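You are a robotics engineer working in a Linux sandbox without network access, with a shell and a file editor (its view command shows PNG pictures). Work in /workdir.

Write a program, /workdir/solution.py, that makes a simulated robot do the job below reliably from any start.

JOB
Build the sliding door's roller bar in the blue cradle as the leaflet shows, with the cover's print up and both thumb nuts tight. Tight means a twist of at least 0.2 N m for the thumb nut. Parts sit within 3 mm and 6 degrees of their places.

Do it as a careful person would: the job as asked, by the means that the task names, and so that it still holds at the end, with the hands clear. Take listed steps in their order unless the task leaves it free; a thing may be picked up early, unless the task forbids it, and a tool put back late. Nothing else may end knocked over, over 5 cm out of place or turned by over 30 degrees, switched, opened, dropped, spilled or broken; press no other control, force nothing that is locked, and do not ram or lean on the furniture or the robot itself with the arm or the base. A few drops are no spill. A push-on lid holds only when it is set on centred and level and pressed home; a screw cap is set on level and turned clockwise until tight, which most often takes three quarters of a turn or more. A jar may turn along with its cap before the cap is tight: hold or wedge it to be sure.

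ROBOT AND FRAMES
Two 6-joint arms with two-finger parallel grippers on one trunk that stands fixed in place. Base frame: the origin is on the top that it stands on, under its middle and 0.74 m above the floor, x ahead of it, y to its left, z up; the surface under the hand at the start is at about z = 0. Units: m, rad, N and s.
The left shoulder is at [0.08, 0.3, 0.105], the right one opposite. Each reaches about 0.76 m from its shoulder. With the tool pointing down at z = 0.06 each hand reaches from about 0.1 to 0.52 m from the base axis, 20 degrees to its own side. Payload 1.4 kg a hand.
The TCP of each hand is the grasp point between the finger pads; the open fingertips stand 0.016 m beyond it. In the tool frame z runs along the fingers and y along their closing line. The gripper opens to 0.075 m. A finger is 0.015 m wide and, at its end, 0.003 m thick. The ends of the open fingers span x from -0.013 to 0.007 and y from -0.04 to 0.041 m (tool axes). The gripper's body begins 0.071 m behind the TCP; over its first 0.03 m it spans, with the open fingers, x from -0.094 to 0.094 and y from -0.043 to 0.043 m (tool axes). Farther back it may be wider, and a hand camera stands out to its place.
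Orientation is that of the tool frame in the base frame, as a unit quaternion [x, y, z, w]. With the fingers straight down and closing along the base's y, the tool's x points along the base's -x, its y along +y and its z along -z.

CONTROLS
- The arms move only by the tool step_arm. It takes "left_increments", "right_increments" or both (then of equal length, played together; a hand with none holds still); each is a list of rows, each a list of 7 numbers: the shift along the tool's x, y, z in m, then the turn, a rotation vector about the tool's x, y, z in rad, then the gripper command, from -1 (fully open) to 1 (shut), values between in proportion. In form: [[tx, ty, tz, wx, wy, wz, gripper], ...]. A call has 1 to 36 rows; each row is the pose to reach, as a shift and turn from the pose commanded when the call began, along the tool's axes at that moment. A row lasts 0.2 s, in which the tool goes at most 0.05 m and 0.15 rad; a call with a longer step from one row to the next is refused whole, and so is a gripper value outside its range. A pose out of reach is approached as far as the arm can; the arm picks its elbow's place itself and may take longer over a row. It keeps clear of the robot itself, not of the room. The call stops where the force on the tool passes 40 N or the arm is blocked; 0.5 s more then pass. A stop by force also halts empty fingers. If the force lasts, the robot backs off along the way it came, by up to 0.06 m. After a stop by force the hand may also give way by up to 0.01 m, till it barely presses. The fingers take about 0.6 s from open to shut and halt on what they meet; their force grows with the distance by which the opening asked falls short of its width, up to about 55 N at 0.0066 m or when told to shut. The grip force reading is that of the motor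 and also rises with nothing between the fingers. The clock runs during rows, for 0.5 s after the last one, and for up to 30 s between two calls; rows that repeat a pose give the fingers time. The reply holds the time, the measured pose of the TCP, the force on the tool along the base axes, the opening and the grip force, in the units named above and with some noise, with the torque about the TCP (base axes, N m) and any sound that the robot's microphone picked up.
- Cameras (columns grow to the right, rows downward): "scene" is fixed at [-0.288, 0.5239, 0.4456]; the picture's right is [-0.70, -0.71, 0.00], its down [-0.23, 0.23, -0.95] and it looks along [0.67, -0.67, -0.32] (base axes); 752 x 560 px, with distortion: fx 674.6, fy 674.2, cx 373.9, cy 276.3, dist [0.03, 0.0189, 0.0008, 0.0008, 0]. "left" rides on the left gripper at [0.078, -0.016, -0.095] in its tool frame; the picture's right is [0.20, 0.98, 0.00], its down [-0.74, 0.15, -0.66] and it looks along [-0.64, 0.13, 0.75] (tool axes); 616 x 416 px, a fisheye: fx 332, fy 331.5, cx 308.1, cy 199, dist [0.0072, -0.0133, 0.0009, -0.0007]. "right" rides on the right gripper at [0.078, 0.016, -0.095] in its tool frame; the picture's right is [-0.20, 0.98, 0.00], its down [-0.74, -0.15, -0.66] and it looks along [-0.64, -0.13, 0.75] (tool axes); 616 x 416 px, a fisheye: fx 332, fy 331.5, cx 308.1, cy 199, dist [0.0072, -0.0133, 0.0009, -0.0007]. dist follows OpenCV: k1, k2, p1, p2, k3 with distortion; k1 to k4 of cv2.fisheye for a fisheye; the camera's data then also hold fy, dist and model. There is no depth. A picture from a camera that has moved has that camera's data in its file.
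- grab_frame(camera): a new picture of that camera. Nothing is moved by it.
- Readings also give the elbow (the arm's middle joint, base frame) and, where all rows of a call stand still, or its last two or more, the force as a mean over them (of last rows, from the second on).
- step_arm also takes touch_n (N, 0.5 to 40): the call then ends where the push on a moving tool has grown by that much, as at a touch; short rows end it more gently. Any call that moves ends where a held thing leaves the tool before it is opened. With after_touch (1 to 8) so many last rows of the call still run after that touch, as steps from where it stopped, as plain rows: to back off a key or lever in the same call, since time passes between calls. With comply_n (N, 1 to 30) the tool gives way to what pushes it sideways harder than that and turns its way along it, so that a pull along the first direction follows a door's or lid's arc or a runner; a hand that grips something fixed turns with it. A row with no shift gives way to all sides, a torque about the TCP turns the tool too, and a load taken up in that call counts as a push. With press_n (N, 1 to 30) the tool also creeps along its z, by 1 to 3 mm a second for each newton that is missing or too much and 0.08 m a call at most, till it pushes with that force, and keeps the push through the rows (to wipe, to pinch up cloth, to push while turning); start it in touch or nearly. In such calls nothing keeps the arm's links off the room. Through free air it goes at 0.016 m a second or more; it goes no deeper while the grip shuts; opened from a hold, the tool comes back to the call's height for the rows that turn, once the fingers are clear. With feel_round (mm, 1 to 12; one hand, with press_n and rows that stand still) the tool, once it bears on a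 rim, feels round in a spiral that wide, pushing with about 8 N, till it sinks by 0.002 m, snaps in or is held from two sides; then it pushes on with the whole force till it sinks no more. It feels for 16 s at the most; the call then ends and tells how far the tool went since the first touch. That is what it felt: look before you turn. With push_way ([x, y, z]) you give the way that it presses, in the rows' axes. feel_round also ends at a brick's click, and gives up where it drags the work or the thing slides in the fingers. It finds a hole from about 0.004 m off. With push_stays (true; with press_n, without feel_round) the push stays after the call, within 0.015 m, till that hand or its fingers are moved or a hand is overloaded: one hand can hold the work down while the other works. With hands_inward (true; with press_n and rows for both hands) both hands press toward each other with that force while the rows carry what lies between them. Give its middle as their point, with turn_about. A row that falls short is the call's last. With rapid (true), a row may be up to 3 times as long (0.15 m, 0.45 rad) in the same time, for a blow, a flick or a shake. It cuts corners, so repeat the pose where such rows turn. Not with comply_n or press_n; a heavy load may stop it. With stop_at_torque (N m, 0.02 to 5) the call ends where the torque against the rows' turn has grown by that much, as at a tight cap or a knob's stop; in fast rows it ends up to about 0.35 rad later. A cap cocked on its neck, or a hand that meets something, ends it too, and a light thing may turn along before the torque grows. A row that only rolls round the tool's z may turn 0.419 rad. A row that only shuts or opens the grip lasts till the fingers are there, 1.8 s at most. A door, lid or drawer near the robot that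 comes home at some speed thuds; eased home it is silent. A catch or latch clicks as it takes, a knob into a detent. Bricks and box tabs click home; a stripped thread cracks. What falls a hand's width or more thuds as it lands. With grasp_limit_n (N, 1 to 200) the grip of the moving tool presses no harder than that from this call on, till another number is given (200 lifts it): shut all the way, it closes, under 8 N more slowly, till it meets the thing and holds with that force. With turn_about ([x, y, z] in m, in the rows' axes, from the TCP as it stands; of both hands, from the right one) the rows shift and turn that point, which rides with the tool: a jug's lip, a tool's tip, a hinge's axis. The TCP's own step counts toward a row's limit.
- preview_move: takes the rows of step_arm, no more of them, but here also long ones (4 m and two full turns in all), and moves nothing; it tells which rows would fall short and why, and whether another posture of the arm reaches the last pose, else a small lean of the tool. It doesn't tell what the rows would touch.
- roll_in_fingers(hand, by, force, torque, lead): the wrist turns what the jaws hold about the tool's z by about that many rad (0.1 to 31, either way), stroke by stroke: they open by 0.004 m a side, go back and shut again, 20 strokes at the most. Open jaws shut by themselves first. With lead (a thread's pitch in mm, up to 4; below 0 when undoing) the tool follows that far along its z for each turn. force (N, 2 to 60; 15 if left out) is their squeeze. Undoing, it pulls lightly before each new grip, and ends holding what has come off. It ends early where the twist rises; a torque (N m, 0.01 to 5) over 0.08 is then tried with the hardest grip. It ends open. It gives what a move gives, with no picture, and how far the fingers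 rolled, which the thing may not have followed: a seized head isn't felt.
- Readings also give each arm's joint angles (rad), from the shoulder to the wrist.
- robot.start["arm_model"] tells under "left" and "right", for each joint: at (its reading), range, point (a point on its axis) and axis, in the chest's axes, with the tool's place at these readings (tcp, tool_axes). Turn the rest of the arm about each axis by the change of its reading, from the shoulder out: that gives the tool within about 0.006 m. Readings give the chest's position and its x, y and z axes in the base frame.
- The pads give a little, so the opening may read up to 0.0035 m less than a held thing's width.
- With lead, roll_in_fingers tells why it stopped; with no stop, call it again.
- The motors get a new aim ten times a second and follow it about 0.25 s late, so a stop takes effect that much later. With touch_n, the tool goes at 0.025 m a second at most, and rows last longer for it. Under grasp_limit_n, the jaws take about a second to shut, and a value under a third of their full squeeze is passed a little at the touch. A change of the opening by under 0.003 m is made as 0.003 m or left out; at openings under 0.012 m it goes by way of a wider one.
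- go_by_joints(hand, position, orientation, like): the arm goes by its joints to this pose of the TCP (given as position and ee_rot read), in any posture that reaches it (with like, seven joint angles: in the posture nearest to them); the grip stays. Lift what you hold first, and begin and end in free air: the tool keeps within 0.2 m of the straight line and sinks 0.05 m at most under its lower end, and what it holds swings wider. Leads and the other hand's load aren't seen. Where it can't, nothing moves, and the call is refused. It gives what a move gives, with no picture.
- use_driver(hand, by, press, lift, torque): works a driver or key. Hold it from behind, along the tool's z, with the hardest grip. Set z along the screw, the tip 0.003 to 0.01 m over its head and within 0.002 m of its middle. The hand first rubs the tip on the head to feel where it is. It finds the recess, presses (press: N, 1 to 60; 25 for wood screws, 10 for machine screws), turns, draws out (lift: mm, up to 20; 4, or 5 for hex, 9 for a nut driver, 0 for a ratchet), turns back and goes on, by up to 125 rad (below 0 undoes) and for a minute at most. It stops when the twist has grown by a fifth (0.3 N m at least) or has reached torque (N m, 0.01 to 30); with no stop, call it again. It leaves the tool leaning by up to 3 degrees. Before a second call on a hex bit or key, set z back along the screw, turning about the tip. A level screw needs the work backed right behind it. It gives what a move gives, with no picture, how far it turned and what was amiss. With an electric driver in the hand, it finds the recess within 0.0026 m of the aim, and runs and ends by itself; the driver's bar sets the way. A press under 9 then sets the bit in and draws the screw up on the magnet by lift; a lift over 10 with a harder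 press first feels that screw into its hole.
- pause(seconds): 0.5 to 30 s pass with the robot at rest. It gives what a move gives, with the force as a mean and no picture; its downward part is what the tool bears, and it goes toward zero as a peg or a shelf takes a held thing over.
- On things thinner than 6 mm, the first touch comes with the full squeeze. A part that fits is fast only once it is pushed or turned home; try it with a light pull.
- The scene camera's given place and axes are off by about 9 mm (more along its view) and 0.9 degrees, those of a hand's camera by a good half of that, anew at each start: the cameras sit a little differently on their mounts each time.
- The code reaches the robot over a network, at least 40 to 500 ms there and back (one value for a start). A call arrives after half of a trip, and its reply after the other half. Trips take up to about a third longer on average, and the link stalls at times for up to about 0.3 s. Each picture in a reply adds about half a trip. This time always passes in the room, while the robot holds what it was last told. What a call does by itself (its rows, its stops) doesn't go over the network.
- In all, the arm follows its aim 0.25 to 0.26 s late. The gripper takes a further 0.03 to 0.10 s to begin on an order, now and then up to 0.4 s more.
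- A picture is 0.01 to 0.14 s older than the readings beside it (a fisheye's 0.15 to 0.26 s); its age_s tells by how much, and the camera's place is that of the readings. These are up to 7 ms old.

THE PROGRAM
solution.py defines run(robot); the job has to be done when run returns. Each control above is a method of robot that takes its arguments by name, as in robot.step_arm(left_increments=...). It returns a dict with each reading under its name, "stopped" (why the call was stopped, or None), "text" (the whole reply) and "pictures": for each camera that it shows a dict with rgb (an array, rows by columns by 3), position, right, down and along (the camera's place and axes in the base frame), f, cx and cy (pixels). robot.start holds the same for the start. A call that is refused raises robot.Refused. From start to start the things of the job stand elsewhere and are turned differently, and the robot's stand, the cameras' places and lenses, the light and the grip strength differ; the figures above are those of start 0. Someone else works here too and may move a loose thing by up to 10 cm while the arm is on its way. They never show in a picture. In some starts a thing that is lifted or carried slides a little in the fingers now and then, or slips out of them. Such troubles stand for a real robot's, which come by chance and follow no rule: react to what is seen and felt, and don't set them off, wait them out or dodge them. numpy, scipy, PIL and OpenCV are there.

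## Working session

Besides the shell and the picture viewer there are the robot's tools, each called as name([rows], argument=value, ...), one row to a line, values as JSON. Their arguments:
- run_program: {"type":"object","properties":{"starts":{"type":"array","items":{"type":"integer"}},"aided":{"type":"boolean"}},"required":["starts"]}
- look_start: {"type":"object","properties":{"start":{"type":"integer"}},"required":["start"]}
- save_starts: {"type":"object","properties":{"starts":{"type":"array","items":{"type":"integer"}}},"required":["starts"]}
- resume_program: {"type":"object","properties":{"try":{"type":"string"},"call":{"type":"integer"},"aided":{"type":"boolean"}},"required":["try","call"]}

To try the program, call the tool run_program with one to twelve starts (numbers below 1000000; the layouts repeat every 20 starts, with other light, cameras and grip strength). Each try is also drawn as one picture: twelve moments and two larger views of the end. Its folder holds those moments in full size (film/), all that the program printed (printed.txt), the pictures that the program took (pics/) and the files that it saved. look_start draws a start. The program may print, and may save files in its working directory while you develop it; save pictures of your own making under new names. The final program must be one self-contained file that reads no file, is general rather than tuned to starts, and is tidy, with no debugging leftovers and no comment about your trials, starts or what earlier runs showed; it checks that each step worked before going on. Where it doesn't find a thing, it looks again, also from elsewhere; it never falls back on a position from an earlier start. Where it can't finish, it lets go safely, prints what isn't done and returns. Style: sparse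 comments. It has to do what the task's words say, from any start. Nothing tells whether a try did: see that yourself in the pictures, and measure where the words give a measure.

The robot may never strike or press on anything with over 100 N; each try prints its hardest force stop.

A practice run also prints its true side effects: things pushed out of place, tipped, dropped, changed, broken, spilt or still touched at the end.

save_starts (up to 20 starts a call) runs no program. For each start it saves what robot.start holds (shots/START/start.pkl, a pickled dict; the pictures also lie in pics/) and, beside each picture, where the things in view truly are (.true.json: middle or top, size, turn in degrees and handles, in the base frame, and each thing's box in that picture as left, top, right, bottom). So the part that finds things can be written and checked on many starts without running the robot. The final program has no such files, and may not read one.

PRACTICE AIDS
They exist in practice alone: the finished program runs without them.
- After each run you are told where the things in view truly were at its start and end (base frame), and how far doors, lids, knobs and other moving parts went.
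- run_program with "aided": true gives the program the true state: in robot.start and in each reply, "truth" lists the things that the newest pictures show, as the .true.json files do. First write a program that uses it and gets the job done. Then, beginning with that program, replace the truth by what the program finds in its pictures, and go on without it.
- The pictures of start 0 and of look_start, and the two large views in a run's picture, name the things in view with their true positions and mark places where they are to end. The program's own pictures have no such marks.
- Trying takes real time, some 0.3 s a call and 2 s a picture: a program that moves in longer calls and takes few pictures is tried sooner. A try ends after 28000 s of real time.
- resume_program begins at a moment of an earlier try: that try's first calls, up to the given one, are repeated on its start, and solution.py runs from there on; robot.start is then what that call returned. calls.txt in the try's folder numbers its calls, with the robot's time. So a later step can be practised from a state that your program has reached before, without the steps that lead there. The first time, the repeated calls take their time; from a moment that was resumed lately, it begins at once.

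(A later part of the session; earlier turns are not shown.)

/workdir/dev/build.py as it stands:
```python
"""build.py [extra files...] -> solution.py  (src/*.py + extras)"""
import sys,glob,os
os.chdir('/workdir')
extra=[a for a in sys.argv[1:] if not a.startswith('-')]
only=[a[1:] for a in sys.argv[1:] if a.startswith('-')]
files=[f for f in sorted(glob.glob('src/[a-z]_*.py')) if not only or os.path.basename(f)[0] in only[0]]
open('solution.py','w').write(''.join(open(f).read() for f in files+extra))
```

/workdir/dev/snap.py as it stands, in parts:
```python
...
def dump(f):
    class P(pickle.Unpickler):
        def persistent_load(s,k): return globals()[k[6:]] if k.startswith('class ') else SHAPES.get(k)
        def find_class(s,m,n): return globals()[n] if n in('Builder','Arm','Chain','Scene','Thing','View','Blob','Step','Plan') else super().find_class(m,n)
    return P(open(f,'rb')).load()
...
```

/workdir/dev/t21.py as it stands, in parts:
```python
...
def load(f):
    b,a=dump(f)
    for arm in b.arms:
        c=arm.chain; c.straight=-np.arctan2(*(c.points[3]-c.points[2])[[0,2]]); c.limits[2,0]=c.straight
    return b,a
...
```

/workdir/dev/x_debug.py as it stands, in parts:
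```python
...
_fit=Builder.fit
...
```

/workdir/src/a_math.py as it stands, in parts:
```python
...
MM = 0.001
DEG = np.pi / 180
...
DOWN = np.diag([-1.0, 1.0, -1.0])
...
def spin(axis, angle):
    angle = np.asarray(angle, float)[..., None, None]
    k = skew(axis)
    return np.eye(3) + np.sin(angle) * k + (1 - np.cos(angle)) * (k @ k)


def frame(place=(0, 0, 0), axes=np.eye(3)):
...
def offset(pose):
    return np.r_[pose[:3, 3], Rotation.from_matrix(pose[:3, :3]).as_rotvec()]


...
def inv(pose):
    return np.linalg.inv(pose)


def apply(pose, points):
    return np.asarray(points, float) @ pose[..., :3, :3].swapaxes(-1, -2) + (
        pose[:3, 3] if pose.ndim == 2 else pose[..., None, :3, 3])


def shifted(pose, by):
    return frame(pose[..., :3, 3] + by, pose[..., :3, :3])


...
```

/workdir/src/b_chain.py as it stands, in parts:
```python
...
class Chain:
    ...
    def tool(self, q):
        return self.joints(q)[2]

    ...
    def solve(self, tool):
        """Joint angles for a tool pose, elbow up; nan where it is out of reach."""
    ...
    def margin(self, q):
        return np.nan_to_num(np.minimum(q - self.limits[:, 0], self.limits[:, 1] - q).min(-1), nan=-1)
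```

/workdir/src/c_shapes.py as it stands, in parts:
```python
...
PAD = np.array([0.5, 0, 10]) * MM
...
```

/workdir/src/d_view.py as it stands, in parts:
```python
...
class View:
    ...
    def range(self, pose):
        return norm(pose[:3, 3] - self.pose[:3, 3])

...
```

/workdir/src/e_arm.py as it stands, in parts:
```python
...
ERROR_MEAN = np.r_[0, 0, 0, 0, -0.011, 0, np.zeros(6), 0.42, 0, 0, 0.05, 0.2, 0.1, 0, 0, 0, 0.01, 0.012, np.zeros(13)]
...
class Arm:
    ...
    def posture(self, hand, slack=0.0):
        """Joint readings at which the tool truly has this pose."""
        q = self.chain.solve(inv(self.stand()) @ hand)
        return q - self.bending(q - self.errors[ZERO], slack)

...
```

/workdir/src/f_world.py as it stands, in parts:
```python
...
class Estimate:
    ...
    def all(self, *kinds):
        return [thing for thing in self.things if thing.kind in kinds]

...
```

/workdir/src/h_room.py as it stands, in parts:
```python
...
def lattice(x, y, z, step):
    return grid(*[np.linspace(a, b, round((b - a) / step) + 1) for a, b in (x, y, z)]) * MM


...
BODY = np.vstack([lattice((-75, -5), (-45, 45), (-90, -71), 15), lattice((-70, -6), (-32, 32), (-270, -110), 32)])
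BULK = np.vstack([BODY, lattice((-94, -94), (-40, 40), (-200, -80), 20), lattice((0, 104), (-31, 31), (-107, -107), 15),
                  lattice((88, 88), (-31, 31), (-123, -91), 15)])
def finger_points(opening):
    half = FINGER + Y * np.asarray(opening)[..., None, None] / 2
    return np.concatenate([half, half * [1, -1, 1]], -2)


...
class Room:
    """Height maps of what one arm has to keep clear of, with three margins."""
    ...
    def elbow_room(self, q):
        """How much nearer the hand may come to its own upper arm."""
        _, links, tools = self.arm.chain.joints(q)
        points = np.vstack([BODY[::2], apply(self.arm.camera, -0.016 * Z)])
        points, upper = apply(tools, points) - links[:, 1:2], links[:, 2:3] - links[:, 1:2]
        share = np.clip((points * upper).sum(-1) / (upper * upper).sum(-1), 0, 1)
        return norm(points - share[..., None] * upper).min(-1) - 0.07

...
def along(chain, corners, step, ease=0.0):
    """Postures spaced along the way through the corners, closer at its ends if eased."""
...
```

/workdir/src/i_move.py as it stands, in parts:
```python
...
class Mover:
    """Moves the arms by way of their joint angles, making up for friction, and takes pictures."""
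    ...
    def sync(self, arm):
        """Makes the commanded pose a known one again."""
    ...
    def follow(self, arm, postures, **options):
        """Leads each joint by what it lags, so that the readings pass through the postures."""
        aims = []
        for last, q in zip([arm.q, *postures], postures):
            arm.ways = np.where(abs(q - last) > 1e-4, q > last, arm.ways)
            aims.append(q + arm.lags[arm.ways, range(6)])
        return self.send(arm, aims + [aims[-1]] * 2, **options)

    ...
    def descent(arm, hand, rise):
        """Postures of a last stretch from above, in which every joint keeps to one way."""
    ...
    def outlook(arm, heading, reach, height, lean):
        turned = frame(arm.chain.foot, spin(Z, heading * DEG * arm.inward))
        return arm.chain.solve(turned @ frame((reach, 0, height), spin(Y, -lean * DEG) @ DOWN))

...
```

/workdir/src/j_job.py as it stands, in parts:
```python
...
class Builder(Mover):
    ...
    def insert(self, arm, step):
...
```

```bash
cd /workdir && cat src/i_move.py; cat dev/x_debug.py dev/mk.sh dev/snap.py dev/br.sh dev/tr.py dev/t21.py dev/t22.py dev/ed.py dev/lib.py
```

```text
# ---------------------------------------------------------------- moving and looking

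BACK_OFF = np.array([0.010, 0.018, 0.018, 0.018, 0.012, 0.012])
# Where the hand stands to look about: distance from the arm's foot, height, outward lean in degrees.
OUTLOOKS = [(0.16, 0.14, -3), (0.23, 0.19, 15), (0.24, 0.25, 35), (0.36, 0.21, 22), (0.45, 0.17, 28)]


class Mover:
    """Moves the arms by way of their joint angles, making up for friction, and takes pictures."""

    def __init__(self, robot):
        self.robot = robot
        self.arms = [Arm(robot.start, side) for side in ("left", "right")]
        self.scene = Scene(self.arms)
        self.unsure, self.view = set(self.arms), None

    def call(self, name, **arguments):
        reply = getattr(self.robot, name)(**arguments)
        for arm in self.arms:
            arm.read(reply)
        return reply

    def sync(self, arm):
        """Makes the commanded pose a known one again."""
        if arm in self.unsure:
            tool = arm.chain.tool(arm.q)
            arm.aim = arm.q
            self.call("go_by_joints", hand=arm.side, position=tool[:3, 3].tolist(),
                      orientation=Rotation.from_matrix(tool[:3, :3]).as_quat().tolist(), like=np.insert(arm.q, 2, 0).tolist())
            self.unsure.discard(arm)

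    def send(self, arm, aims, **options):
        """Plays the commanded postures; gives the reason if it was stopped."""
        steps = [arm.aim]
        for aim in aims:
            move = offset(inv(arm.chain.tool(steps[-1])) @ arm.chain.tool(aim))
            steps += list(np.linspace(steps[-1], aim, 2 + int(max(norm(move[:3]) / 0.046, norm(move[3:]) / 0.138)))[1:])
        for first in range(0, len(steps) - 1, 36):
            part = np.array(steps[first:first + 37])
            tools = arm.chain.tool(part)
            rows = [[*offset(pose).tolist(), arm.grip] for pose in inv(tools[0]) @ tools[1:]]
            reply = self.call("step_arm", **{arm.side + "_increments": rows}, **options)
            arm.aim = part[-1]
            if reply["stopped"] or "reach" in reply["text"] or "press_n" in options:
                self.unsure.add(arm)
            if reply["stopped"]:
                dense = along(arm.chain, part, MM)
                nearest = dense[norm(arm.chain.tool(dense)[:, :3, 3] - arm.chain.tool(arm.q)[:3, 3]).argmin()]
                arm.aim = nearest if "row's line" in reply["text"] else arm.q
                return reply["stopped"]

    def follow(self, arm, postures, **options):
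        """Leads each joint by what it lags, so that the readings pass through the postures."""
        aims = []
        for last, q in zip([arm.q, *postures], postures):
            arm.ways = np.where(abs(q - last) > 1e-4, q > last, arm.ways)
            aims.append(q + arm.lags[arm.ways, range(6)])
        return self.send(arm, aims + [aims[-1]] * 2, **options)

    def set_fingers(self, arm, opening, squeeze=200):
        arm.grip = float(np.clip(1 - 2 * opening / OPEN, -1, 1))
        self.send(arm, [arm.aim] * 2, grasp_limit_n=squeeze)

    def trace(self, arm, hands, **options):
        """Takes the tool through these poses; gives the reason if it was stopped."""
        self.sync(arm)
        ways = (np.gradient(arm.posture(hands), axis=0) > 0).astype(int)
        return self.follow(arm, arm.posture(hands, -arm.lags[ways, range(6)])[1:], **options)

    def relax(self, arm):
        """Takes the push off what the hand bears on."""
        self.sync(arm)
        self.send(arm, [arm.q + arm.lags.mean(0)] * 2)

    def way_to(self, arm, goal):
        self.sync(arm)
        corners = Room(self.scene, arm).route(goal, max(arm.width, OPEN * (1 - arm.grip) / 2))
        return None if corners is None else along(arm.chain, corners, 0.025 if arm.held else 0.032, 0.7)[1:]

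    def travel(self, arm, goal):
        way = self.way_to(arm, goal)
        return way is not None and not self.follow(arm, way) and arm not in self.unsure

    @staticmethod
    def descent(arm, hand, rise):
        """Postures of a last stretch from above, in which every joint keeps to one way."""
        back = arm.posture(shifted(hand, Z * rise)) - arm.posture(hand)
        ways = (back < 0.003).astype(int)
        ways[1:4] = back[1:4] < 0
        goal = arm.posture(hand, -arm.lags[ways, range(6)])
        extra = np.where(ways, -1, 1) * np.maximum(abs(back), BACK_OFF) - back
        share = np.array([1, 1, 0.85, 0.65, 0.47, 0.32, 0.2, 0.11, 0.04, 0])[:, None]
        return goal + share * back + share ** 2 * extra

    def arrive(self, arm, hand, rise=0.012, afar=False):
        """Comes down on a pose to within a millimetre or so, and learns the joints' lag."""
        self.sync(arm)
        last = self.descent(arm, hand, rise)
        if arm.chain.margin(last).min() < 0:
            return False
        way = self.way_to(arm, last[0]) if afar else along(arm.chain, np.array([arm.q, last[0]]), 0.012)[1:]
        if way is None or self.follow(arm, [*way, *last[1:]]) or arm in self.unsure:
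            return False
        arm.lags[arm.ways, range(6)] += 0.8 * np.clip(last[-1] - arm.q, -0.01, 0.01)
        return True

    def rise(self, arm, by):
        """Straight up, out of a grip or a seat."""
        hands = shifted(arm.hand(), Z * np.linspace(0, by, 3 + int(by / 0.006))[:, None] ** 1.3 / by ** 0.3)
        postures = arm.posture(hands)
        postures += arm.q - postures[0]
        postures = postures[arm.chain.margin(postures) > 0]
        return len(postures) > 1 and not self.follow(arm, postures[1:])

    def picture(self, arm):
        return View(self.robot.grab_frame(camera=arm.side)["pictures"][arm.side], arm)

    def look(self, arm):
        self.view = self.picture(arm)
        self.view.classify()
        return self.scene.absorb(self.view)

    @staticmethod
    def outlook(arm, heading, reach, height, lean):
        turned = frame(arm.chain.foot, spin(Z, heading * DEG * arm.inward))
        return arm.chain.solve(turned @ frame((reach, 0, height), spin(Y, -lean * DEG) @ DOWN))

    def first_look(self):
        """Each arm draws in and looks over the middle of the table, which also shows up its errors."""
        views = []
        for arm in self.arms:
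            self.sync(arm)
            drawn_in = np.r_[arm.q[0], self.outlook(arm, 0, 0.2, 0.15, 5)[1:]]
            self.follow(arm, along(arm.chain, np.array([arm.q, drawn_in]), 0.03, 0.7)[1:])
        for arm in self.arms:
            for k, (heading, level) in enumerate([(12, 0), (12, 1), (12, 2), (55, 2), (55, 1), (55, 0), (30, 1), (5, 0)]):
                goal = self.outlook(arm, heading, *OUTLOOKS[level])
                goal[4:] += np.array([0.1 * (level == 1), 0.5]) * (-1) ** k
                self.follow(arm, along(arm.chain, np.array([arm.q, goal]), 0.03, 0.7)[1:])
                views.append(self.picture(arm))
        self.scene.settle_in(views)
        self.scene.find_long()
        self.choose_parks()

    def make_way(self, arm):
        """Parks the other arm."""
        other, = set(self.arms) - {arm}
        if norm(other.park - other.q) > 0.1:
            self.travel(other, other.park)

    def choose_parks(self):
        for arm in self.arms:
            room = Room(self.scene, arm)
            options = np.array([self.outlook(arm, heading, 0.16, 0.14, 0) for heading in (-50, -30, -10, 5)])
            arm.park = options[np.argmax(np.minimum(room.gap(room.wide, arm.hand_at(options), BULK), 0.05))]

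    def search(self, done, wanted, most=30):
        """Looks about, where most of the wanted ground shows, until done() holds."""
        if done():
            return True
        wanted, options = wanted[::4, ::4].copy(), []
        lens = self.scene.lens
        for arm, heading, level in itertools.product(self.arms, range(-110, 111, 20), range(len(OUTLOOKS))):
            q = self.outlook(arm, heading, *OUTLOOKS[level])
            seen = apply(inv(arm.hand_at(q) @ arm.mount()), CELLS[::4, ::4])
            clear = (lens[arm].colour_at(seen) != HIDDEN) * np.clip((0.65 - norm(seen)) / 0.3, 0, 1)
            options.append((arm, q, clear))
        while not done() and most:
            rooms = {arm: Room(self.scene, arm) for arm in self.arms}
            free = [(arm, q, clear) for arm, q, clear in options
                    if rooms[arm].gap(rooms[arm].wide, arm.hand_at(q), np.vstack([BULK, finger_points(OPEN)])) > 0.04]
            best = max(free, key=lambda o: (o[2] * wanted).sum() / (3 + norm(o[1] - o[0].q)), default=None)
            if best is None or (best[2] * wanted).sum() < 2:
                break
            arm, q, clear = best
            options = [option for option in options if option[1] is not q]
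            arm.grip = arm.grip if arm.held else -1.0
            if abs(arm.hand_at(q)[1, 3]) < 0.15:
                self.make_way(arm)
            if self.travel(arm, q):
                self.look(arm)
                self.scene.find_long()
                wanted *= 1 - 0.8 * clear
                most -= 1
        return done()


import pickle, os, time, traceback, functools
np.set_printoptions(precision=1,suppress=True,linewidth=220)
_U=np.r_[[1e3]*3,[1/DEG]*3]; _F=None; _S=dict(depth=0,pic=dict(left=0,right=0),calls=0,t=0,truth={},snaps=[])
def _log(*a):
    global _F
    _F=_F or open('log.txt','w',buffering=1); print('  '*_S['depth']+' '.join(str(x) for x in a),file=_F)
def _fmt(x):
    if isinstance(x,Arm): return x.side[0].upper()
    if isinstance(x,Thing): return '%s%s'%(x.kind,'(held)' if x.holder else (x.pose[:3,3]*1e3).round().astype(int))
    if isinstance(x,Step): return '%s@%s'%(x.kind,(x.seat[:2,3]*1e3).round().astype(int))
    if isinstance(x,np.ndarray) and x.shape==(4,4): return 'T%s'%(x[:3,3]*1e3).round().astype(int)
    if isinstance(x,np.ndarray): return str(x.round(2).tolist()) if x.size<=6 else 'arr'
    if isinstance(x,(float,np.floating)): return '%.3g'%x
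    if isinstance(x,(tuple,list)): return '('+' '.join(_fmt(y) for y in x[:8])+')'
    if isinstance(x,dict):
        a=_S['arm']; near=sorted(x,key=lambda t:norm((t.pose if t.holder else inv(a.hand())@t.pose)[:3,3])-t.shape.radius/2-(t.holder is not None))[:3]
        return '{'+' '.join('%s:%.2f'%(k.kind,x[k]) for k in near)+'}'
    return 'fn' if callable(x) else str(x)
class _Rec:
    def __init__(s,robot): s.r=robot; s.start=robot.start; s.Refused=robot.Refused; s.log=[('start',{},s.slim(robot.start))]
    def slim(s,d):
        d=dict(d); d['pictures']={k:{a:b for a,b in p.items() if a!='rgb'} for k,p in (d.get('pictures') or {}).items()}; return d
    def __getattr__(s,name):
        def f(**kw):
            try: d=getattr(s.r,name)(**kw)
            except s.Refused as e: _log('REFUSED',name,e); raise
            s.log.append((name,kw,s.slim(d))); _S['calls']+=1; _S['t']=d.get('time',_S['t'])
            if name=='grab_frame': _S['pic'][kw['camera']]+=1; _S['truth']=d.get('truth') or []
            opts={k:v for k,v in kw.items() if 'increments' not in k and k!='push_way'}
            if name not in('grab_frame','go_by_joints') and (d['stopped'] or set(opts)-{'touch_n','grasp_limit_n','stop_at_torque'} or 'reach' in d['text'] or 'sound' in d['text']):
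                side='left' if 'left_increments' in kw or kw.get('hand')=='left' else 'right'
                _log('#%d'%_S['calls'],name,opts,'F',d[side+'_wrist_force'],'T',d[side+'_ft_torque'][2],'w',d[side+'_grip_width'],'|',' / '.join(l for l in d['text'].split('\n') if not l.startswith(('left_','right_','chest','time','left joints','right joints')))[:400])
            return d
        return f
def _wrap(cls,name,nest=True,after=None):
    f=getattr(cls,name)
    def g(self,*a,**kw):
        head='%s %s'%(name,' '.join([_fmt(x) for x in a]+['%s=%s'%(k,_fmt(v)) for k,v in kw.items()]))
        if nest: _log('[%d #%d] %s'%(_S['t'],_S['calls'],head)); _S['depth']+=1
        try: r=f(self,*a,**kw)
        finally: _S['depth']-=nest
        extra=after(self,r,*a) if after else ''
        _log(*(['  ->',_fmt(r),extra] if nest else [head,'->',_fmt(r),extra])); return r
    setattr(cls,name,g)
_absorb=Scene.absorb
def _snap(self,view):
    v=copy.copy(view); v.rgb=v.colours=None; v.blobs=[]; st=(v,self.arms,self.things,self.cov.astype(np.float32))
    pickle.dump((_S['calls'],view.arm.side,_S['pic'][view.arm.side],pickle.dumps(_plain(st))),_S.setdefault('sf',None) or _S.__setitem__('sf',open('snaps.pkl','wb')) or _S['sf']); _S['sf'].flush()
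    _S['arm']=view.arm; before=view.arm.hand_at(view.q,view.slack); T={t:t.pose.copy() for t in self.things}; r=_absorb(self,view)
    _S['jump']=offset(inv(before)@view.arm.hand_at(view.q,view.slack))*_U; _S['new']=[_fmt(t) for t in self.things if t not in T]; _S['gone']=[_fmt(t) for t in T if t not in self.things]
    h=view.arm.held; _S['slid']=(np.kron(np.eye(2),h.pose[:3,:3])@offset(inv(T[h])@h.pose))*_U if h in T else ''
    return r
def _plain(st):
    v,arms,things,cov=st
    return dict(view={k:x for k,x in vars(v).items() if k!='arm'},arms=[{k:x for k,x in vars(a).items() if k not in('held','chain')} for a in arms],cov=cov,
                things=[dict({k:x for k,x in vars(t).items() if k not in('shape','holder','step','setbacks')},holder=t.holder and t.holder.side) for t in things])
Scene.absorb=_snap
_wrap(Mover,'look',False,lambda s,r,a:'#%d jump %s'%(_S['calls'],_S['jump'])+''.join(' %s %s'%(k,_S[k]) for k in('slid','new','gone') if len(_S[k])))
_wrap(Mover,'arrive',False,lambda s,r,a,h,*_:'miss %s'%(np.r_[a.hand()[:3,3]-h[:3,3],offset(inv(h)@a.hand())[3:]]*_U))
_wrap(Mover,'travel',False)
_wrap(Builder,'plan',False,lambda s,r,st:'pitch %d width %d'%(round(GRIPS[st.kind].pitches[r[3]]/DEG),GRIPS[st.kind].widths[r[3]]*1e3))
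for _n in _NESTED if '_NESTED' in dir() else ('survey','fit','grasp','insert','set_down','put_aside','tighten'): _wrap(Builder,_n,True,(lambda s,r,p:'width %.1f'%(p.arm.width*1e3)) if _n=='grasp' else None)
Builder.note=lambda s,w,e,*a:_log(w,e*_U,*[_fmt(x) for x in a])
class _P(pickle.Pickler):
    def persistent_id(s,o):
        if isinstance(o,type) and globals().get(o.__name__) is o: return 'class '+o.__name__
        if isinstance(o,Shape): return [k for k,v in SHAPES.items() if v is o][0]
        if isinstance(o,_Rec): return 'robot'
        if isinstance(o,np.ndarray) and o.ndim==3 and o.dtype==np.uint8: return 'rgb'
def _dump(b,tag,*a):
    _S['dumps']=_S.get('dumps',0)+(tag!='fit')
    if _S['dumps']<8 or tag=='fit':
        with open('dump_%d_%s.pkl'%(_S['calls'],tag),'wb') as f: _P(f).dump((b,a))
def _on(cls,name,bad):
    f=getattr(cls,name)
    def g(self,*a,**kw):
        r=f(self,*a,**kw)
        if bad(r): _dump(self,name,*a)
        return r
    setattr(cls,name,g)
_on(Mover,'arrive',lambda r:not r); _on(Builder,'plan',lambda r:r.cost>12)
_fit=Builder.fit
def _fit2(self,step):
    _dump(self,'fit',STEPS.index(step)); return _fit(self,step)
Builder.fit=_fit2
class _L(pickle.Unpickler):
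    def persistent_load(s,k): return globals()[k[6:]] if k.startswith('class ') else SHAPES.get(k)
_run=run
if '_RESUME' in dir():
    def _run(R):
        f,=[f for f in _RESUME if np.allclose(_L(open(f,'rb')).load()[0].arms[1].q,np.array(R.start['right_joint angles'])[ACTIVE],atol=0.004)
            and np.allclose(_L(open(f,'rb')).load()[0].arms[0].q,np.array(R.start['left_joint angles'])[ACTIVE],atol=0.004)]
        b,(k,)=_L(open(f,'rb')).load(); b.robot=R; _log('resumed',f); b.build(STEPS[k:])
def run(robot):
    R=_Rec(robot); t=time.process_time()
    try: _run(R)
    except Exception: _log(traceback.format_exc()); print(traceback.format_exc()[-600:])
    print('calls',_S['calls'],'pics',sum(_S['pic'].values()),'sim',round(_S['t']),'cpu',round(time.process_time()-t)); pickle.dump(R.log,open('log.pkl','wb'))
#!/bin/bash
# mk.sh [dump files to resume from] : build solution.py with the debug harness
cd /workdir
if [ $# -gt 0 ]; then python3 -c "
import sys,os; print('\n_RESUME=%r'%[os.path.abspath(f) for f in sys.argv[1:]])" "$@" > /tmp/resume.py; python3 dev/build.py /tmp/resume.py dev/x_debug.py; else python3 dev/build.py dev/x_debug.py; fi
python3 -m py_compile solution.py
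"""snap helpers: state(run,call) -> (scene, view) as before that picture was absorbed"""
import sys; sys.path.insert(0,'/workdir/dev')
from lib import *
_C={}; RES=1
def snaps(run):
    if run not in _C:
        f=open(run+'/snaps.pkl','rb'); S=[]
        while True:
            try: S.append(pickle.load(f))
            except Exception: break
        _C[run]=S,pickle.load(open(run+'/log.pkl','rb'))
    return _C[run]
def pic(run,k,side):
    return np.array(Image.open(sorted(glob.glob('%s/pics/*_%s.png'%(run,side)),key=lambda f:int(f.split('/')[-1].split('_')[0]))[k-os.path.exists(run+'/dump_0_fit.pkl')*RES]).convert('RGB'))
def state(run,call):
    S,L=snaps(run); c,side,k,b=[s for s in S if s[0]==call][-1]; d=pickle.loads(b)
    arms=[Arm(L[0][2],s) for s in('left','right')] if 'arm_model' in L[0][2] and len(L[0][2]['pictures'])>1 else dump(glob.glob(run+'/dump_0_fit.pkl')[0])[0].arms; W=Scene(arms); A={a.side:a for a in arms}
    for a,x in zip(arms,d['arms']): vars(a).update(x)
    W.cov=d['cov'].astype(float)
    for x in d['things']:
        t=Thing(x['kind'],x['pose']); vars(t).update(x); t.setbacks=collections.Counter(); t.holder=A.get(x['holder']); W.things.append(t)
        if t.holder: t.holder.held=t
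    v=View.__new__(View); vars(v).update(d['view']); v.arm=A[side]; v.rgb=pic(run,k,side); v.classify(); return W,v
def dump(f):
    class P(pickle.Unpickler):
        def persistent_load(s,k): return globals()[k[6:]] if k.startswith('class ') else SHAPES.get(k)
        def find_class(s,m,n): return globals()[n] if n in('Builder','Arm','Chain','Scene','Thing','View','Blob','Step','Plan') else super().find_class(m,n)
    return P(open(f,'rb')).load()
def overlay(W,v,scale=3,at=None,half=(100,70),dots=True):
    im=cv2.resize(np.ascontiguousarray(v.rgb),None,fx=scale,fy=scale,interpolation=cv2.INTER_CUBIC); B=W.blockers(v)
    for sh,T in B if dots else []:
        i,o=W.visible_edges(v,sh,T,B)
        for (u,w),oo in zip(v.project(apply(T,sh.points[i])),o):
            if oo or sh not in(PALM,*FINGERS.values()): cv2.circle(im,(int(((u+.5)*scale-.5)*16),int(((w+.5)*scale-.5)*16)),max(12,5*scale),(0,255,0) if oo else (255,0,255),-1,cv2.LINE_AA,4)
    if at is not None:
        u,w=np.clip(v.project(apply(inv(v.pose),at)),half,v.corner-half).astype(int); im=im[(w-half[1])*scale:(w+half[1])*scale,(u-half[0])*scale:(u+half[0])*scale]
    return np.ascontiguousarray(im[::-1,::-1])
def tcp(v): return apply(v.arm.hand_at(v.q,v.slack),PAD)
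if __name__=='__main__':
    a=sys.argv; run=a[1]; scale=int(a[2]); ims=[]; raw='raw' in a
    for c in [x for x in a[3:] if x.isdigit()]:
        W,v=state(run,int(c)); f=W.absorb(v); print(c,' '.join('%s:%.2f'%(t.kind,x) for t,x in f.items()))
        ims.append(overlay(W,v,scale,tcp(v) if scale>1 else None,(320//scale,220//scale),not raw))
    tile(ims,2)
#!/bin/bash
# br.sh run [from] [n]: brief log (no looks, no working arrivals)
grep -v "^ *\(arrive\|travel\).*-> True\|^ *-> \(True\|None\) $" runs/$1/log.txt | grep -v "^ *look [LR] .*[]0-9]$" | sed 's/^ *//; s/  */ /g; s/\[ /[/g; s/ -> / >/; s/stopped in row//; s/the force on the tool changed by as much.*/touch/; s/step_arm//' | tail -n ${2:-+1} | head -${3:-40} | cut -c1-${4:-150}
"""tr.py run word from to : truth of things with that word, at pictures"""
import sys,pickle,numpy as np
L=pickle.load(open('/workdir/runs/'+sys.argv[1]+'/log.pkl','rb')); last=None
for i in range(int(sys.argv[3]),min(int(sys.argv[4])+1,len(L))):
    n,k,d=L[i]
    r=[(*(np.array(t['centre'])*1e3).round().astype(int).tolist(),int(t['yaw']),t['tilt']) for t in d.get('truth') or [] if sys.argv[2] in t['name']]
    if n=='grab_frame' and r and r!=last: print(i,*r); last=r
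import sys; sys.path.insert(0,'/workdir/dev')
from snap import *
def load(f):
    b,a=dump(f)
    for arm in b.arms:
        c=arm.chain; c.straight=-np.arctan2(*(c.points[3]-c.points[2])[[0,2]]); c.limits[2,0]=c.straight
    return b,a
if __name__=='__main__':
  for f in sys.argv[1:]:
    b,(k,)=load(f); t=time.time(); p=b.plan(STEPS[k]); g=GRIPS[p.thing.kind]
    print(f,STEPS[k].kind,'%.2f'%p.cost,p.arm.side,p.thing.pose[:3,3]*1e3,'tilt %.0f'%(tilt_of(p.thing.pose)/DEG),'pitch',g.pitches[p.grip]/DEG,g.widths[p.grip],p.spot if p.spot is None else p.spot[:3,3],'%.1fs'%(time.time()-t), b.arms[0].chain.straight)
    from replay import save; save(b,f,k)
import sys; sys.path.insert(0,'/workdir/dev')
from snap import *
b,(k,)=dump(sys.argv[1]); step=STEPS[k]; g=GRIPS[step.kind]; spins=SHAPES[step.kind].spins
print('pitch',(g.pitches/DEG).round().astype(int)); print('width',(g.widths*1e3).astype(int)); print('goal',b.goal(step)[:3,3],yaw_of(b.goal(step))/DEG)
for arm in b.arms:
    print(arm.side,'seat',Room(b.scene,arm,[],True).rate(b.goal(step)@spins,g.poses,g.widths+NARROW,step.entry+.016)[0].round(1))
    for t in b.loose(step.kind):
        print(arm.side,'take',t.pose[:3,3],yaw_of(t.pose)/DEG,Room(b.scene,arm,[t],True).rate(t.pose@spins,g.poses,g.widths+WIDE,HOVER)[0].round(1))
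def sub(f,a,b,n=1):
    f=f if '/' in f else '/workdir/src/'+f; s=open(f).read(); assert s.count(a)>=1,(f,a); open(f,'w').write(s.replace(a,b) if n==0 else s.replace(a,b,n))
def between(f,a,b,new):
    f=f if '/' in f else '/workdir/src/'+f; s=open(f).read(); i=s.index(a); j=s.index(b,i+1) if b else len(s); open(f,'w').write(s[:i]+new+s[j:])
import glob,pickle,os,sys,time,json
from PIL import Image
for _f in sorted(glob.glob('/workdir/src/[a-z]_*.py')): exec(compile(open(_f).read(),_f,'exec'))
np.set_printoptions(precision=2,suppress=True,linewidth=200)
U=np.r_[[1e3]*3,[1/DEG]*3]
def tile(ims,cols,out='/tmp/m.png'):
    h=max(i.shape[0] for i in ims); w=max(i.shape[1] for i in ims)
    o=np.zeros((h*((len(ims)+cols-1)//cols),w*cols,3),np.uint8)
    for k,i in enumerate(ims): o[(k//cols)*h:(k//cols)*h+i.shape[0],(k%cols)*w:(k%cols)*w+i.shape[1]]=i
    Image.fromarray(o).save(out)
```

```bash
cd /workdir && cat > dev/t23.py <<'E'
import sys; sys.path.insert(0,'/workdir/dev')
import json,glob,numpy as np
for s in range(20):
    T={}
    for f in glob.glob(f'shots/{s}/pics/*.true.json')+glob.glob(f'shots/{s}/*.true.json'):
        d=json.load(open(f))
        for t in (d if isinstance(d,list) else d.get('things',[])): T[t['name']]=t
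    out=[]
    for n,t in T.items():
        c=np.array(t.get('centre') or t.get('top')); r=[np.hypot(c[0]-.06,c[1]-y) for y in(.3,-.3)]
        if min(r)<0.14 or min(r)>0.56 or ('plate' in n and min(r)>0.5): out.append('%s(%d,%d,%d) r%d/%d y%d'%(n[:14],*(c*1e3),r[0]*1e3,r[1]*1e3,t.get('yaw',0)))
    print(s,len(T),'; '.join(out))
E
python3 dev/t23.py; ls shots/0 shots/0/pics; python3 -c "
import json;print(json.load(open('/workdir/shots/0/pics/000_scene.true.json')))" | cut -c1-900
```

```text
0 8 
1 8 axle plate(604,542,33) r595/1002 y-81; flanged bush(566,570,8) r573/1006 y-99
2 9 grooved wheel(172,-326,6) r635/114 y76
3 7 
4 8 track guide(684,-410,8) r945/633 y73; cover plate(643,-205,16) r771/590 y-45; thumb nut(685,-152,7) r771/642 y-50
5 8 spacer sleeve(166,340,8) r113/648 y-40
6 8 grooved wheel(180,-331,6) r642/123 y-157
7 8 cover plate(645,-167,16) r748/599 y-41
8 8 
9 8 flanged bush(635,501,8) r609/986 y174
10 8 
11 8 
12 8 flanged bush(129,320,8) r71/623 y-174
13 8 
14 9 
15 8 end buffer(118,210,8) r107/513 y137
16 8 
17 8 axle plate(668,528,18) r649/1027 y-22
18 8 
19 8 grooved wheel(726,-406,6) r970/674 y131; cover plate(643,-205,16) r771/590 y-45
shots/0:
pics
start.pkl

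shots/0/pics:
000_left.json
000_left.png
000_left.true.json
000_right.json
000_right.png
000_right.true.json
000_scene.json
000_scene.png
000_scene.true.json
{'time_s': 0.0, 'things': [{'name': 'axle plate', 'centre': [0.462, 0.161, 0.025], 'size': [0.31, 0.046, 0.036], 'yaw': 23.0, 'tilt': 22, 'foot_top_z': [0.0, 0.051], 'box': [52, 362, 268, 433]}, {'name': 'flanged bush', 'centre': [0.508, -0.205, 0.008], 'size': [0.019, 0.019, 0.015], 'yaw': 106.0, 'tilt': 0, 'foot_top_z': [0.0, 0.015], 'box': [331, 309, 343, 321]}, {'name': 'grooved wheel', 'centre': [0.365, -0.543, 0.006], 'size': [0.035, 0.035, 0.012], 'yaw': -167.0, 'tilt': 0, 'foot_top_z': [0.0, 0.012], 'box': [508, 282, 527, 294]}, {'name': 'flanged bush', 'centre': [0.191, -0.089, 0.008], 'size': [0.019, 0.019, 0.015], 'yaw': -120.0, 'tilt': 0, 'foot_top_z': [0.0, 0.015], 'box': [429, 395, 445, 412]}, {'name': 'grooved wheel', 'centre': [0.301, -0.465, 0.006], 'size': [0.035, 0.035, 0.012], 'yaw': 160.0, 'tilt': 0, 'foot_top_z': [0.0, 0.012], 'box': [514, 301, 535, 314]}, {'name': 
```

```bash
cd /workdir && sed -i "s/T\[t\['name'\]\]=t/T[(t['name'],*t['centre'])]=t/; s/for n,t in T.items():/for (n,*_),t in T.items():/" dev/t23.py && python3 dev/t23.py
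```

```text
0 16 
1 16 axle plate(604,542,33) r595/1002 y-81; grooved wheel(183,288,6) r123/600 y75; flanged bush(786,188,8) r734/874 y46; flanged bush(566,570,8) r573/1006 y-99; end buffer(609,529,8) r594/994 y-55
2 16 grooved wheel(172,-326,6) r635/114 y76
3 16 spacer sleeve(98,169,8) r136/470 y-3
4 16 track guide(684,-410,8) r945/633 y73; cover plate(643,-205,16) r771/590 y-45; thumb nut(685,-152,7) r771/642 y-50
5 16 spacer sleeve(166,340,8) r113/648 y-40
6 16 flanged bush(613,4,8) r627/631 y-64; grooved wheel(139,-401,6) r705/128 y80; grooved wheel(180,-331,6) r642/123 y-157
7 16 grooved wheel(671,-407,6) r934/620 y123; cover plate(645,-167,16) r748/599 y-41
8 16 
9 16 flanged bush(630,561,8) r626/1032 y98; flanged bush(635,501,8) r609/986 y174; end buffer(674,402,8) r622/932 y81; thumb nut(147,228,7) r112/535 y167
10 16 flanged bush(148,284,8) r89/590 y55; grooved wheel(185,-298,6) r610/125 y-77
11 16 grooved wheel(131,-209,6) r513/115 y57
12 16 flanged bush(129,320,8) r71/623 y-174
13 16 grooved wheel(160,-306,6) r614/100 y55
14 16 
15 16 flanged bush(130,376,8) r103/679 y126; end buffer(118,210,8) r107/513 y137
16 16 grooved wheel(192,-340,6) r653/137 y-126
17 16 axle plate(668,528,18) r649/1027 y-22; flanged bush(631,329,8) r571/849 y-130
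18 16 
19 16 grooved wheel(726,-406,6) r970/674 y131; cover plate(643,-205,16) r771/590 y-45
```

```bash
cd /workdir && cat > dev/t24.py <<'E'
import sys; sys.path.insert(0,'/workdir/dev')
from snap import *
b,(k,)=dump(sorted(glob.glob('runs/020_start52/dump_*_fit.pkl'))[0]); arm=b.arms[0]; c=arm.chain
print(c.limits.T, c.points, c.home, sep='\n')
arm.errors=ERROR_MEAN.copy()
room=Room(b.scene,arm,[],True)
CAM=np.vstack([BODY, lattice((-94, -94), (-40, 40), (-200, -80), 20), lattice((77,99),(-29,-7),(-118,-96),11)])
for bulk in BULK,CAM:
  for lean in (0,15,25,35,45):
    best=[(9,),(0,)]
    for sgn,p in itertools.product((1,-1),range(-50,75,4)):
        axes=spin(X,sgn*lean*DEG)@spin(Y,-p*DEG)@DOWN
        F=finger_points(0.014+0.007)
        place=-axes@PAD; place[2]=3*MM-(F@axes[2]).min()
        g=frame(place,axes)
        if apply(g,bulk)[:,2].min()<3*MM: continue
        rs=np.r_[np.arange(0.05,0.13,0.004),np.arange(0.66,0.77,0.004)]
        H=frame(c.foot+rs[:,None,None]*X,spin(Z,np.arange(0,360,10)*DEG)[None])@g
        q=arm.posture(H.reshape(-1,4,4)); ok=c.margin(q)>0.04
        q2=arm.posture(shifted(H.reshape(-1,4,4),Z*0.03)); ok&=c.margin(q2)>0.04
        if not ok.any(): continue
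        ok[ok]&=(room.elbow_room(q[ok])>0)&(room.elbow_room(q2[ok])>0)
        ok=ok.reshape(len(rs),-1)
        for i in np.nonzero(ok.any(1))[0]:
            e=(round(rs[i],3),sgn,p,ok[i].argmax()*10)
            best=[min(best[0],e),max(best[1],e)]
    print(lean,best)
E
python3 dev/t24.py; ls runs/020_start52 runs/020_start40 | head -60
```

```text
[[-2.58 -1.54  0.24 -1.54  0.03 -2.06]
 [ 3.02  2.06  3.05  1.54  3.11  2.06]]
[[ 0.06  0.3   0.06]
 [ 0.08  0.3   0.11]
 [ 0.08  0.3   0.37]
 [ 0.02  0.3   0.61]
 [-0.02  0.3   0.69]
 [ 0.02  0.26  0.69]]
[[ 1.    0.    0.    0.06]
 [ 0.    0.   -1.    0.13]
 [-0.    1.    0.    0.69]
 [ 0.    0.    0.    1.  ]]
0 [(np.float64(0.066), -1, -46, np.int64(70)), (np.float64(0.68), 1, 50, np.int64(0))]
15 [(np.float64(0.05), 1, -42, np.int64(20)), (np.float64(0.672), 1, 46, np.int64(330))]
25 [(np.float64(0.05), -1, -38, np.int64(300)), (np.float64(0.692), 1, 46, np.int64(330))]
35 [(np.float64(0.05), -1, -38, np.int64(290)), (np.float64(0.712), 1, 46, np.int64(320))]
45 [(np.float64(0.05), -1, -34, np.int64(0)), (np.float64(0.74), 1, -34, np.int64(230))]
0 [(np.float64(0.066), -1, -46, np.int64(70)), (np.float64(0.68), 1, 50, np.int64(0))]
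15 [(np.float64(0.05), 1, -42, np.int64(20)), (np.float64(0.688), -1, 50, np.int64(10))]
25 [(np.float64(0.05), -1, -38, np.int64(300)), (np.float64(0.704), -1, 50, np.int64(30))]
35 [(np.float64(0.05), -1, -38, np.int64(290)), (np.float64(0.732), -1, 54, np.int64(30))]
45 [(np.float64(0.05), -1, -34, np.int64(0)), (np.float64(0.752), -1, 58, np.int64(30))]
runs/020_start40:
calls.txt
dump_102_fit.pkl
dump_118_fit.pkl
dump_135_fit.pkl
dump_151_fit.pkl
dump_167_fit.pkl
dump_183_fit.pkl
dump_184_arrive.pkl
dump_188_arrive.pkl
dump_194_arrive.pkl
dump_200_arrive.pkl
dump_206_arrive.pkl
dump_208_plan.pkl
dump_211_plan.pkl
dump_50_fit.pkl
dump_68_fit.pkl
dump_86_fit.pkl
film
film.png
log.pkl
log.txt
pics
printed.txt
snaps.pkl
solution.py

runs/020_start52:
calls.txt
dump_106_fit.pkl
dump_123_fit.pkl
dump_151_plan.pkl
dump_153_plan.pkl
dump_155_plan.pkl
dump_157_plan.pkl
dump_159_plan.pkl
dump_50_fit.pkl
dump_50_plan.pkl
dump_53_plan.pkl
dump_72_fit.pkl
dump_90_fit.pkl
film
film.png
log.pkl
log.txt
pics
printed.txt
snaps.pkl
solution.py
```

```bash
cd /workdir && grep -n "fit wheel" runs/020_start40/log.txt | tail -1; tail -n 42 runs/020_start40/log.txt | sed 's/^ *//; s/  */ /g' | cut -c1-330; cat dev/x_prev.py | head -40
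```

```text
188:[486 #183] fit wheel@[105 -10]
[509 #193] grasp (6.97 wheel[ 134 -349 0] R 1 T[ 135 -351 18] None)
#194 step_arm {} F [-0.1, -0.5, 1.6] T -0.03 w 0.0488 | right hand out of reach, approached as far as the arm can: row 2 (row 2: the arm would meet the robot's body; short by 0.004 m and 0.0 rad)
arrive R T[ 135 -351 18] 0.018 -> False miss [-0.9 2.4 29.5 0.1 0.8 -0.2]
-> None width 48.8
plan wheel@[105 -10] -> (10.3 wheel[ 134 -349 0] R 0 T[ 135 -353 19] None) pitch -20 width 36
arrive R T[ 135 -353 54] afar=True -> True miss [-0.8 1.2 -0.5 -0.1 -0.1 -0.2]
look R -> {wheel:1.00 cradle:1.00} #199 jump [-0.1 -0.1 0. 0. -0. 0.1]
plan wheel@[105 -10] -> (10.3 wheel[ 134 -349 0] R 0 T[ 135 -352 19] None) pitch -20 width 36
[521 #199] grasp (10.3 wheel[ 134 -349 0] R 0 T[ 135 -352 19] None)
#200 step_arm {} F [1.0, 0.9, 1.3] T -0.04 w 0.0488 | right hand out of reach, approached as far as the arm can: row 2 (row 2: the arm would meet the robot's body; short by 0.005 m and 0.0 rad)
arrive R T[ 135 -352 19] 0.018 -> False miss [-2.3 2.1 31.3 0. 0.7 0.2]
-> None width 48.8
plan wheel@[105 -10] -> (12 wheel[ 134 -349 0] R 1 T[ 135 -351 18] None) pitch -10 width 36
arrive R T[ 135 -351 53] afar=True -> True miss [ 0.5 -0.5 1.1 0.3 0.1 0.3]
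look R -> {wheel:1.00 cradle:1.00 plate:1.00} #205 jump [-0.1 0.2 -0. -0.1 -0. -0.1]
plan wheel@[105 -10] -> (11.9 wheel[ 134 -349 0] R 1 T[ 135 -351 18] None) pitch -10 width 36
[533 #205] grasp (11.9 wheel[ 134 -349 0] R 1 T[ 135 -351 18] None)
#206 step_arm {} F [1.3, 0.4, 1.5] T -0.04 w 0.0488 | right hand out of reach, approached as far as the arm can: row 2 (row 2: the arm would meet the robot's body; short by 0.005 m and 0.0 rad)
arrive R T[ 135 -351 18] 0.018 -> False miss [-1.3 0.7 30.6 0. 1. 0.7]
-> None width 48.8
plan wheel@[105 -10] -> (15.3 wheel[ 134 -349 0] R 0 T[ 135 -353 19] None) pitch -20 width 36
arrive R T[ 135 -353 54] afar=True -> True miss [-0.7 0.2 0.6 -0.5 0.1 0.3]
look R -> {wheel:1.00 cradle:1.00} #211 jump [ 0.3 -0.2 0.1 0.1 0.1 -0.1]
plan wheel@[105 -10] -> (15.3 wheel[ 134 -349 0] R 0 T[ 135 -352 19] None) pitch -20 width 36
[545 #211] grasp (15.3 wheel[ 134 -349 0] R 0 T[ 135 -352 19] None)
#212 step_arm {} F [0.2, 1.0, 1.1] T -0.03 w 0.0488 | right hand out of reach, approached as far as the arm can: row 2 (row 2: the arm would meet the robot's body; short by 0.006 m and 0.0 rad)
arrive R T[ 135 -352 19] 0.018 -> False miss [-1.9 1. 32.4 -0.7 0.4 0.6]
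-> None width 48.8
plan wheel@[105 -10] -> (17 wheel[ 134 -349 0] R 1 T[ 134 -351 18] None) pitch -10 width 36
arrive R T[ 134 -351 53] afar=True -> True miss [ 0.6 -0.4 -0.4 -0. -0.3 -0.4]
look R -> {wheel:1.00 cradle:1.00 plate:1.00} #217 jump [-0.2 -0. -0. 0. -0. 0. ]
plan wheel@[105 -10] -> (16.9 wheel[ 134 -349 0] R 1 T[ 135 -351 18] None) pitch -10 width 36
[557 #217] grasp (16.9 wheel[ 134 -349 0] R 1 T[ 135 -351 18] None)
#218 step_arm {} F [1.4, 0.4, 1.8] T -0.07 w 0.0488 | right hand out of reach, approached as far as the arm can: row 2 (row 2: the arm would meet the robot's body; short by 0.004 m and 0.0 rad)
arrive R T[ 135 -351 18] 0.018 -> False miss [-1.7 1.8 29.8 0. 0.5 -0.3]
-> None width 48.8
plan wheel@[105 -10] -> (20.3 wheel[ 134 -349 0] R 0 T[ 135 -353 19] None) pitch -20 width 36
arrive R T[ 135 -353 54] afar=True -> True miss [ 0.2 -0.2 -0.2 0.1 0. -0. ]
look R -> {wheel:1.00 cradle:1.00} #223 jump [-0.1 -0. 0. -0. -0. 0.1]
-> False 
travel L [-0.87, -0.26, 1.99, 1.41, 1.57, -0.0] -> True 
travel R [-0.87, -0.26, 1.99, 1.41, 1.57, 0.0] -> True 

import pickle
def run(robot):
    M=Mover(robot); out=[]
    for arm in M.arms:
        M.sync(arm); q=M.outlook(arm,0,0.3,0.1,0); M.follow(arm,along(arm.chain,np.array([arm.q,q]),0.03,0.7)[1:])
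    for arm in M.arms:
        T0=arm.chain.tool(arm.aim)
        def ask(tag,Ts):
            Ts=np.array(Ts); q=arm.chain.solve(Ts); ok=arm.chain.margin(q)>0.02
            n=len(ok) if ok.all() else np.argmin(ok)
            if n<2: return
            rows=[[*offset(inv(T0)@T).tolist(),-0.2] for T in Ts[:n]]
            try: r=robot.preview_move(**{arm.side+'_increments':rows})['text']
            except robot.Refused as e: r='REF '+str(e)
            out.append((arm.side,tag,Ts[:n],r))
        for z in (0.02,0.06):
          for pitch in (-20,0,18):
            for roll in (-110,-90,-60,-30,0,30,60,90,110):
                if arm.side=='right' and (z>0.03 or pitch): continue
                ask(('base',z,pitch,roll),[frame(arm.chain.foot+(r,0,z),spin(Z,roll*DEG)@spin(Y,-pitch*DEG)@DOWN) for r in np.arange(0.24,0.062,-0.005)])
        for roll in (-90,-45,0,45,90):
            for r in (0.2,0.3,0.4):
                ask(('pole',r,roll),[frame(arm.chain.foot,spin(Z,h*DEG*arm.inward))@frame((r,0,0.02),spin(Z,roll*DEG)@DOWN) for h in np.arange(55,126,2)])
    pickle.dump(out,open('prev.pkl','wb')); print(len(out)); print(out[0][3][:900])
```

```bash
cd /workdir && cat > dev/t25.py <<'E'
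import sys; sys.path.insert(0,'/workdir/dev')
from snap import *
np.set_printoptions(precision=3)
for n in (184,188,194,200):
    b,a=dump('runs/020_start40/dump_%d_arrive.pkl'%n); arm=a[0]; room=Room(b.scene,arm)
    last=b.descent(arm,a[1],0.018)
    aims=last+arm.lags[(np.gradient(last,axis=0)>0).astype(int),range(6)]
    aim0=last[0]+arm.lags[(last[0]>arm.q).astype(int),range(6)]
    print(n,last[-1],'room',room.elbow_room(last[[0,5,-1]]),'aims',room.elbow_room(np.array([aim0,aims[3],aims[-1]])),'now',room.elbow_room(arm.q[None]), (arm.chain.tool(np.array([aim0,last[-1],arm.q]))[:,:3,3]-arm.chain.foot).round(3).tolist())
E
python3 dev/t25.py; ls runs/*/prev.pkl; python3 - <<'E'
import pickle,glob
o=pickle.load(open(glob.glob('/workdir/runs/*/prev.pkl')[0],'rb')); print(len(o)); print(o[3][1],o[3][3][:1200])
E
```

```text
184 [-0.917 -0.373  2.46   1.21   1.443  0.404] room [0.016 0.011 0.009] aims [0.019 0.01  0.006] now [0.016] [[0.088, -0.049, 0.077], [0.085, -0.048, 0.055], [0.09, -0.05, 0.07]]
188 [-0.989 -0.104  2.493  1.077  1.393  0.322] room [0.009 0.008 0.008] aims [0.007 0.008 0.005] now [0.012] [[0.085, -0.049, 0.035], [0.085, -0.051, 0.02], [0.084, -0.049, 0.049]]
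194 [-0.926 -0.311  2.57   1.039  1.443  0.398] room [0.004 0.002 0.002] aims [0.002 0.001 0.   ] now [0.007] [[0.084, -0.047, 0.034], [0.084, -0.049, 0.02], [0.085, -0.048, 0.047]]
200 [-0.989 -0.105  2.493  1.078  1.393  0.321] room [0.009 0.008 0.007] aims [0.007 0.009 0.005] now [0.011] [[0.085, -0.049, 0.036], [0.085, -0.051, 0.02], [0.084, -0.05, 0.049]]
runs/012_start10/prev.pkl
93
('base', 0.02, -20, -30) left hand would fall short: row 24, 25, 26, 27, 28, 29, 30, 31, 32, 33, 34, 35, 36 (row 24: the arm would meet the robot's body; short by 0.004 m and 0.0 rad; no clear posture reaches the last pose from here)
```

```bash
cd /workdir && cat > dev/x_prev2.py <<'E'


import pickle
def run(robot):
    M=Mover(robot); out=[]; rnd=np.random.default_rng(1)
    for arm in M.arms:
        M.sync(arm); q=M.outlook(arm,0,0.25,0.1,0); M.follow(arm,along(arm.chain,np.array([arm.q,q]),0.03,0.7)[1:])
    for arm in M.arms:
        T0=arm.chain.tool(arm.aim); n0=0
        while n0<220:
            h=rnd.uniform(-75,75)*DEG; yaw=rnd.uniform(-115,115)*DEG*rnd.choice([0.3,1]); p=rnd.uniform(-46,30)*DEG; lean=rnd.choice([0,0,1])*rnd.uniform(-35,35)*DEG; z=rnd.choice([0.018,0.018,0.04,0.07])
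            Ts=np.array([frame(arm.chain.foot,spin(Z,h))@frame((r,0,z),spin(Z,yaw)@spin(X,lean)@spin(Y,-p)@DOWN) for r in np.arange(0.188,0.047,-0.004)])
            q=arm.chain.solve(Ts); ok=arm.chain.margin(q)>0.02
            n=len(ok) if ok.all() else np.argmin(ok)
            if n<15: continue
            g=float(rnd.choice([-0.4,0.3]))
            rows=[[*offset(inv(T0)@T).tolist(),g] for T in Ts[:n]]
            try: r=robot.preview_move(**{arm.side+'_increments':rows})['text']
            except robot.Refused as e: r='REF '+str(e)
            out.append((arm.side,(h,yaw,p,lean,z,g),q[:n],r)); n0+=1
    pickle.dump((out,{k:v for k,v in robot.start.items() if k!='pictures'}),open('prev.pkl','wb')); print(len(out))
E
python3 dev/build.py dev/x_prev2.py
```

```text
(no output)
```

run_program(starts=[10], aided=true)

```text
start 10: the program ran to its end; ended at 114 s after 444 calls; force stops 0; side effects: none; picture: runs/021_start10/film.png
truly, at the start (base frame, m): axle plate middle [0.347, 0.535, 0.029], turned -118.0 degrees; flanged bush middle [0.148, 0.284, 0.008], turned 55.0 degrees; grooved wheel middle [0.141, -0.166, 0.006], turned -39.0 degrees; flanged bush middle [0.163, 0.18, 0.008], turned 4.0 degrees; grooved wheel middle [0.185, -0.298, 0.006], turned -77.0 degrees; grooved wheel middle [0.325, -0.215, 0.006], turned -34.0 degrees; flanged bush middle [0.26, 0.392, 0.008], turned 47.0 degrees; grooved wheel middle [0.225, -0.12, 0.006], turned -133.0 degrees; spacer sleeve middle [0.209, 0.153, 0.008], turned -91.0 degrees; end buffer middle [0.253, 0.535, 0.008], turned -104.0 degrees; spacer sleeve middle [0.21, 0.394, 0.008], turned -80.0 degrees; end buffer middle [0.383, 0.597, 0.008], turned -121.0 degrees;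 track guide middle [0.244, 0.253, 0.008], turned 151.0 degrees; cover plate middle [0.46, -0.081, 0.016], turned -93.0 degrees; thumb nut middle [0.101, 0.013, 0.007], turned -140.0 degrees; thumb nut middle [0.219, 0.073, 0.007], turned -4.0 degrees
truly, at the end (base frame, m): axle plate middle [0.347, 0.535, 0.029], turned -118.0 degrees; flanged bush middle [0.148, 0.284, 0.008], turned 55.0 degrees; grooved wheel middle [0.141, -0.166, 0.006], turned -39.0 degrees; flanged bush middle [0.163, 0.18, 0.008], turned 4.0 degrees; grooved wheel middle [0.185, -0.298, 0.006], turned -77.0 degrees; grooved wheel middle [0.325, -0.215, 0.006], turned -34.0 degrees; flanged bush middle [0.26, 0.392, 0.008], turned 47.0 degrees; grooved wheel middle [0.225, -0.12, 0.006], turned -133.0 degrees; spacer sleeve middle [0.209, 0.153, 0.008], turned -91.0 degrees; end buffer middle [0.253, 0.535, 0.008], turned -104.0 degrees; spacer sleeve middle [0.21, 0.394, 0.008], turned -80.0 degrees; end buffer middle [0.383, 0.597, 0.008], turned -121.0 degrees; track guide middle [0.244, 0.253, 0.008], turned 151.0 degrees; cover plate middle [0.46, -0.081, 0.016], turned -93.0 degrees; thumb nut middle [0.101, 0.013, 0.007], turned -140.0 degrees; thumb nut middle [0.219, 0.073, 0.007], turned -4.0 degrees
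440
```

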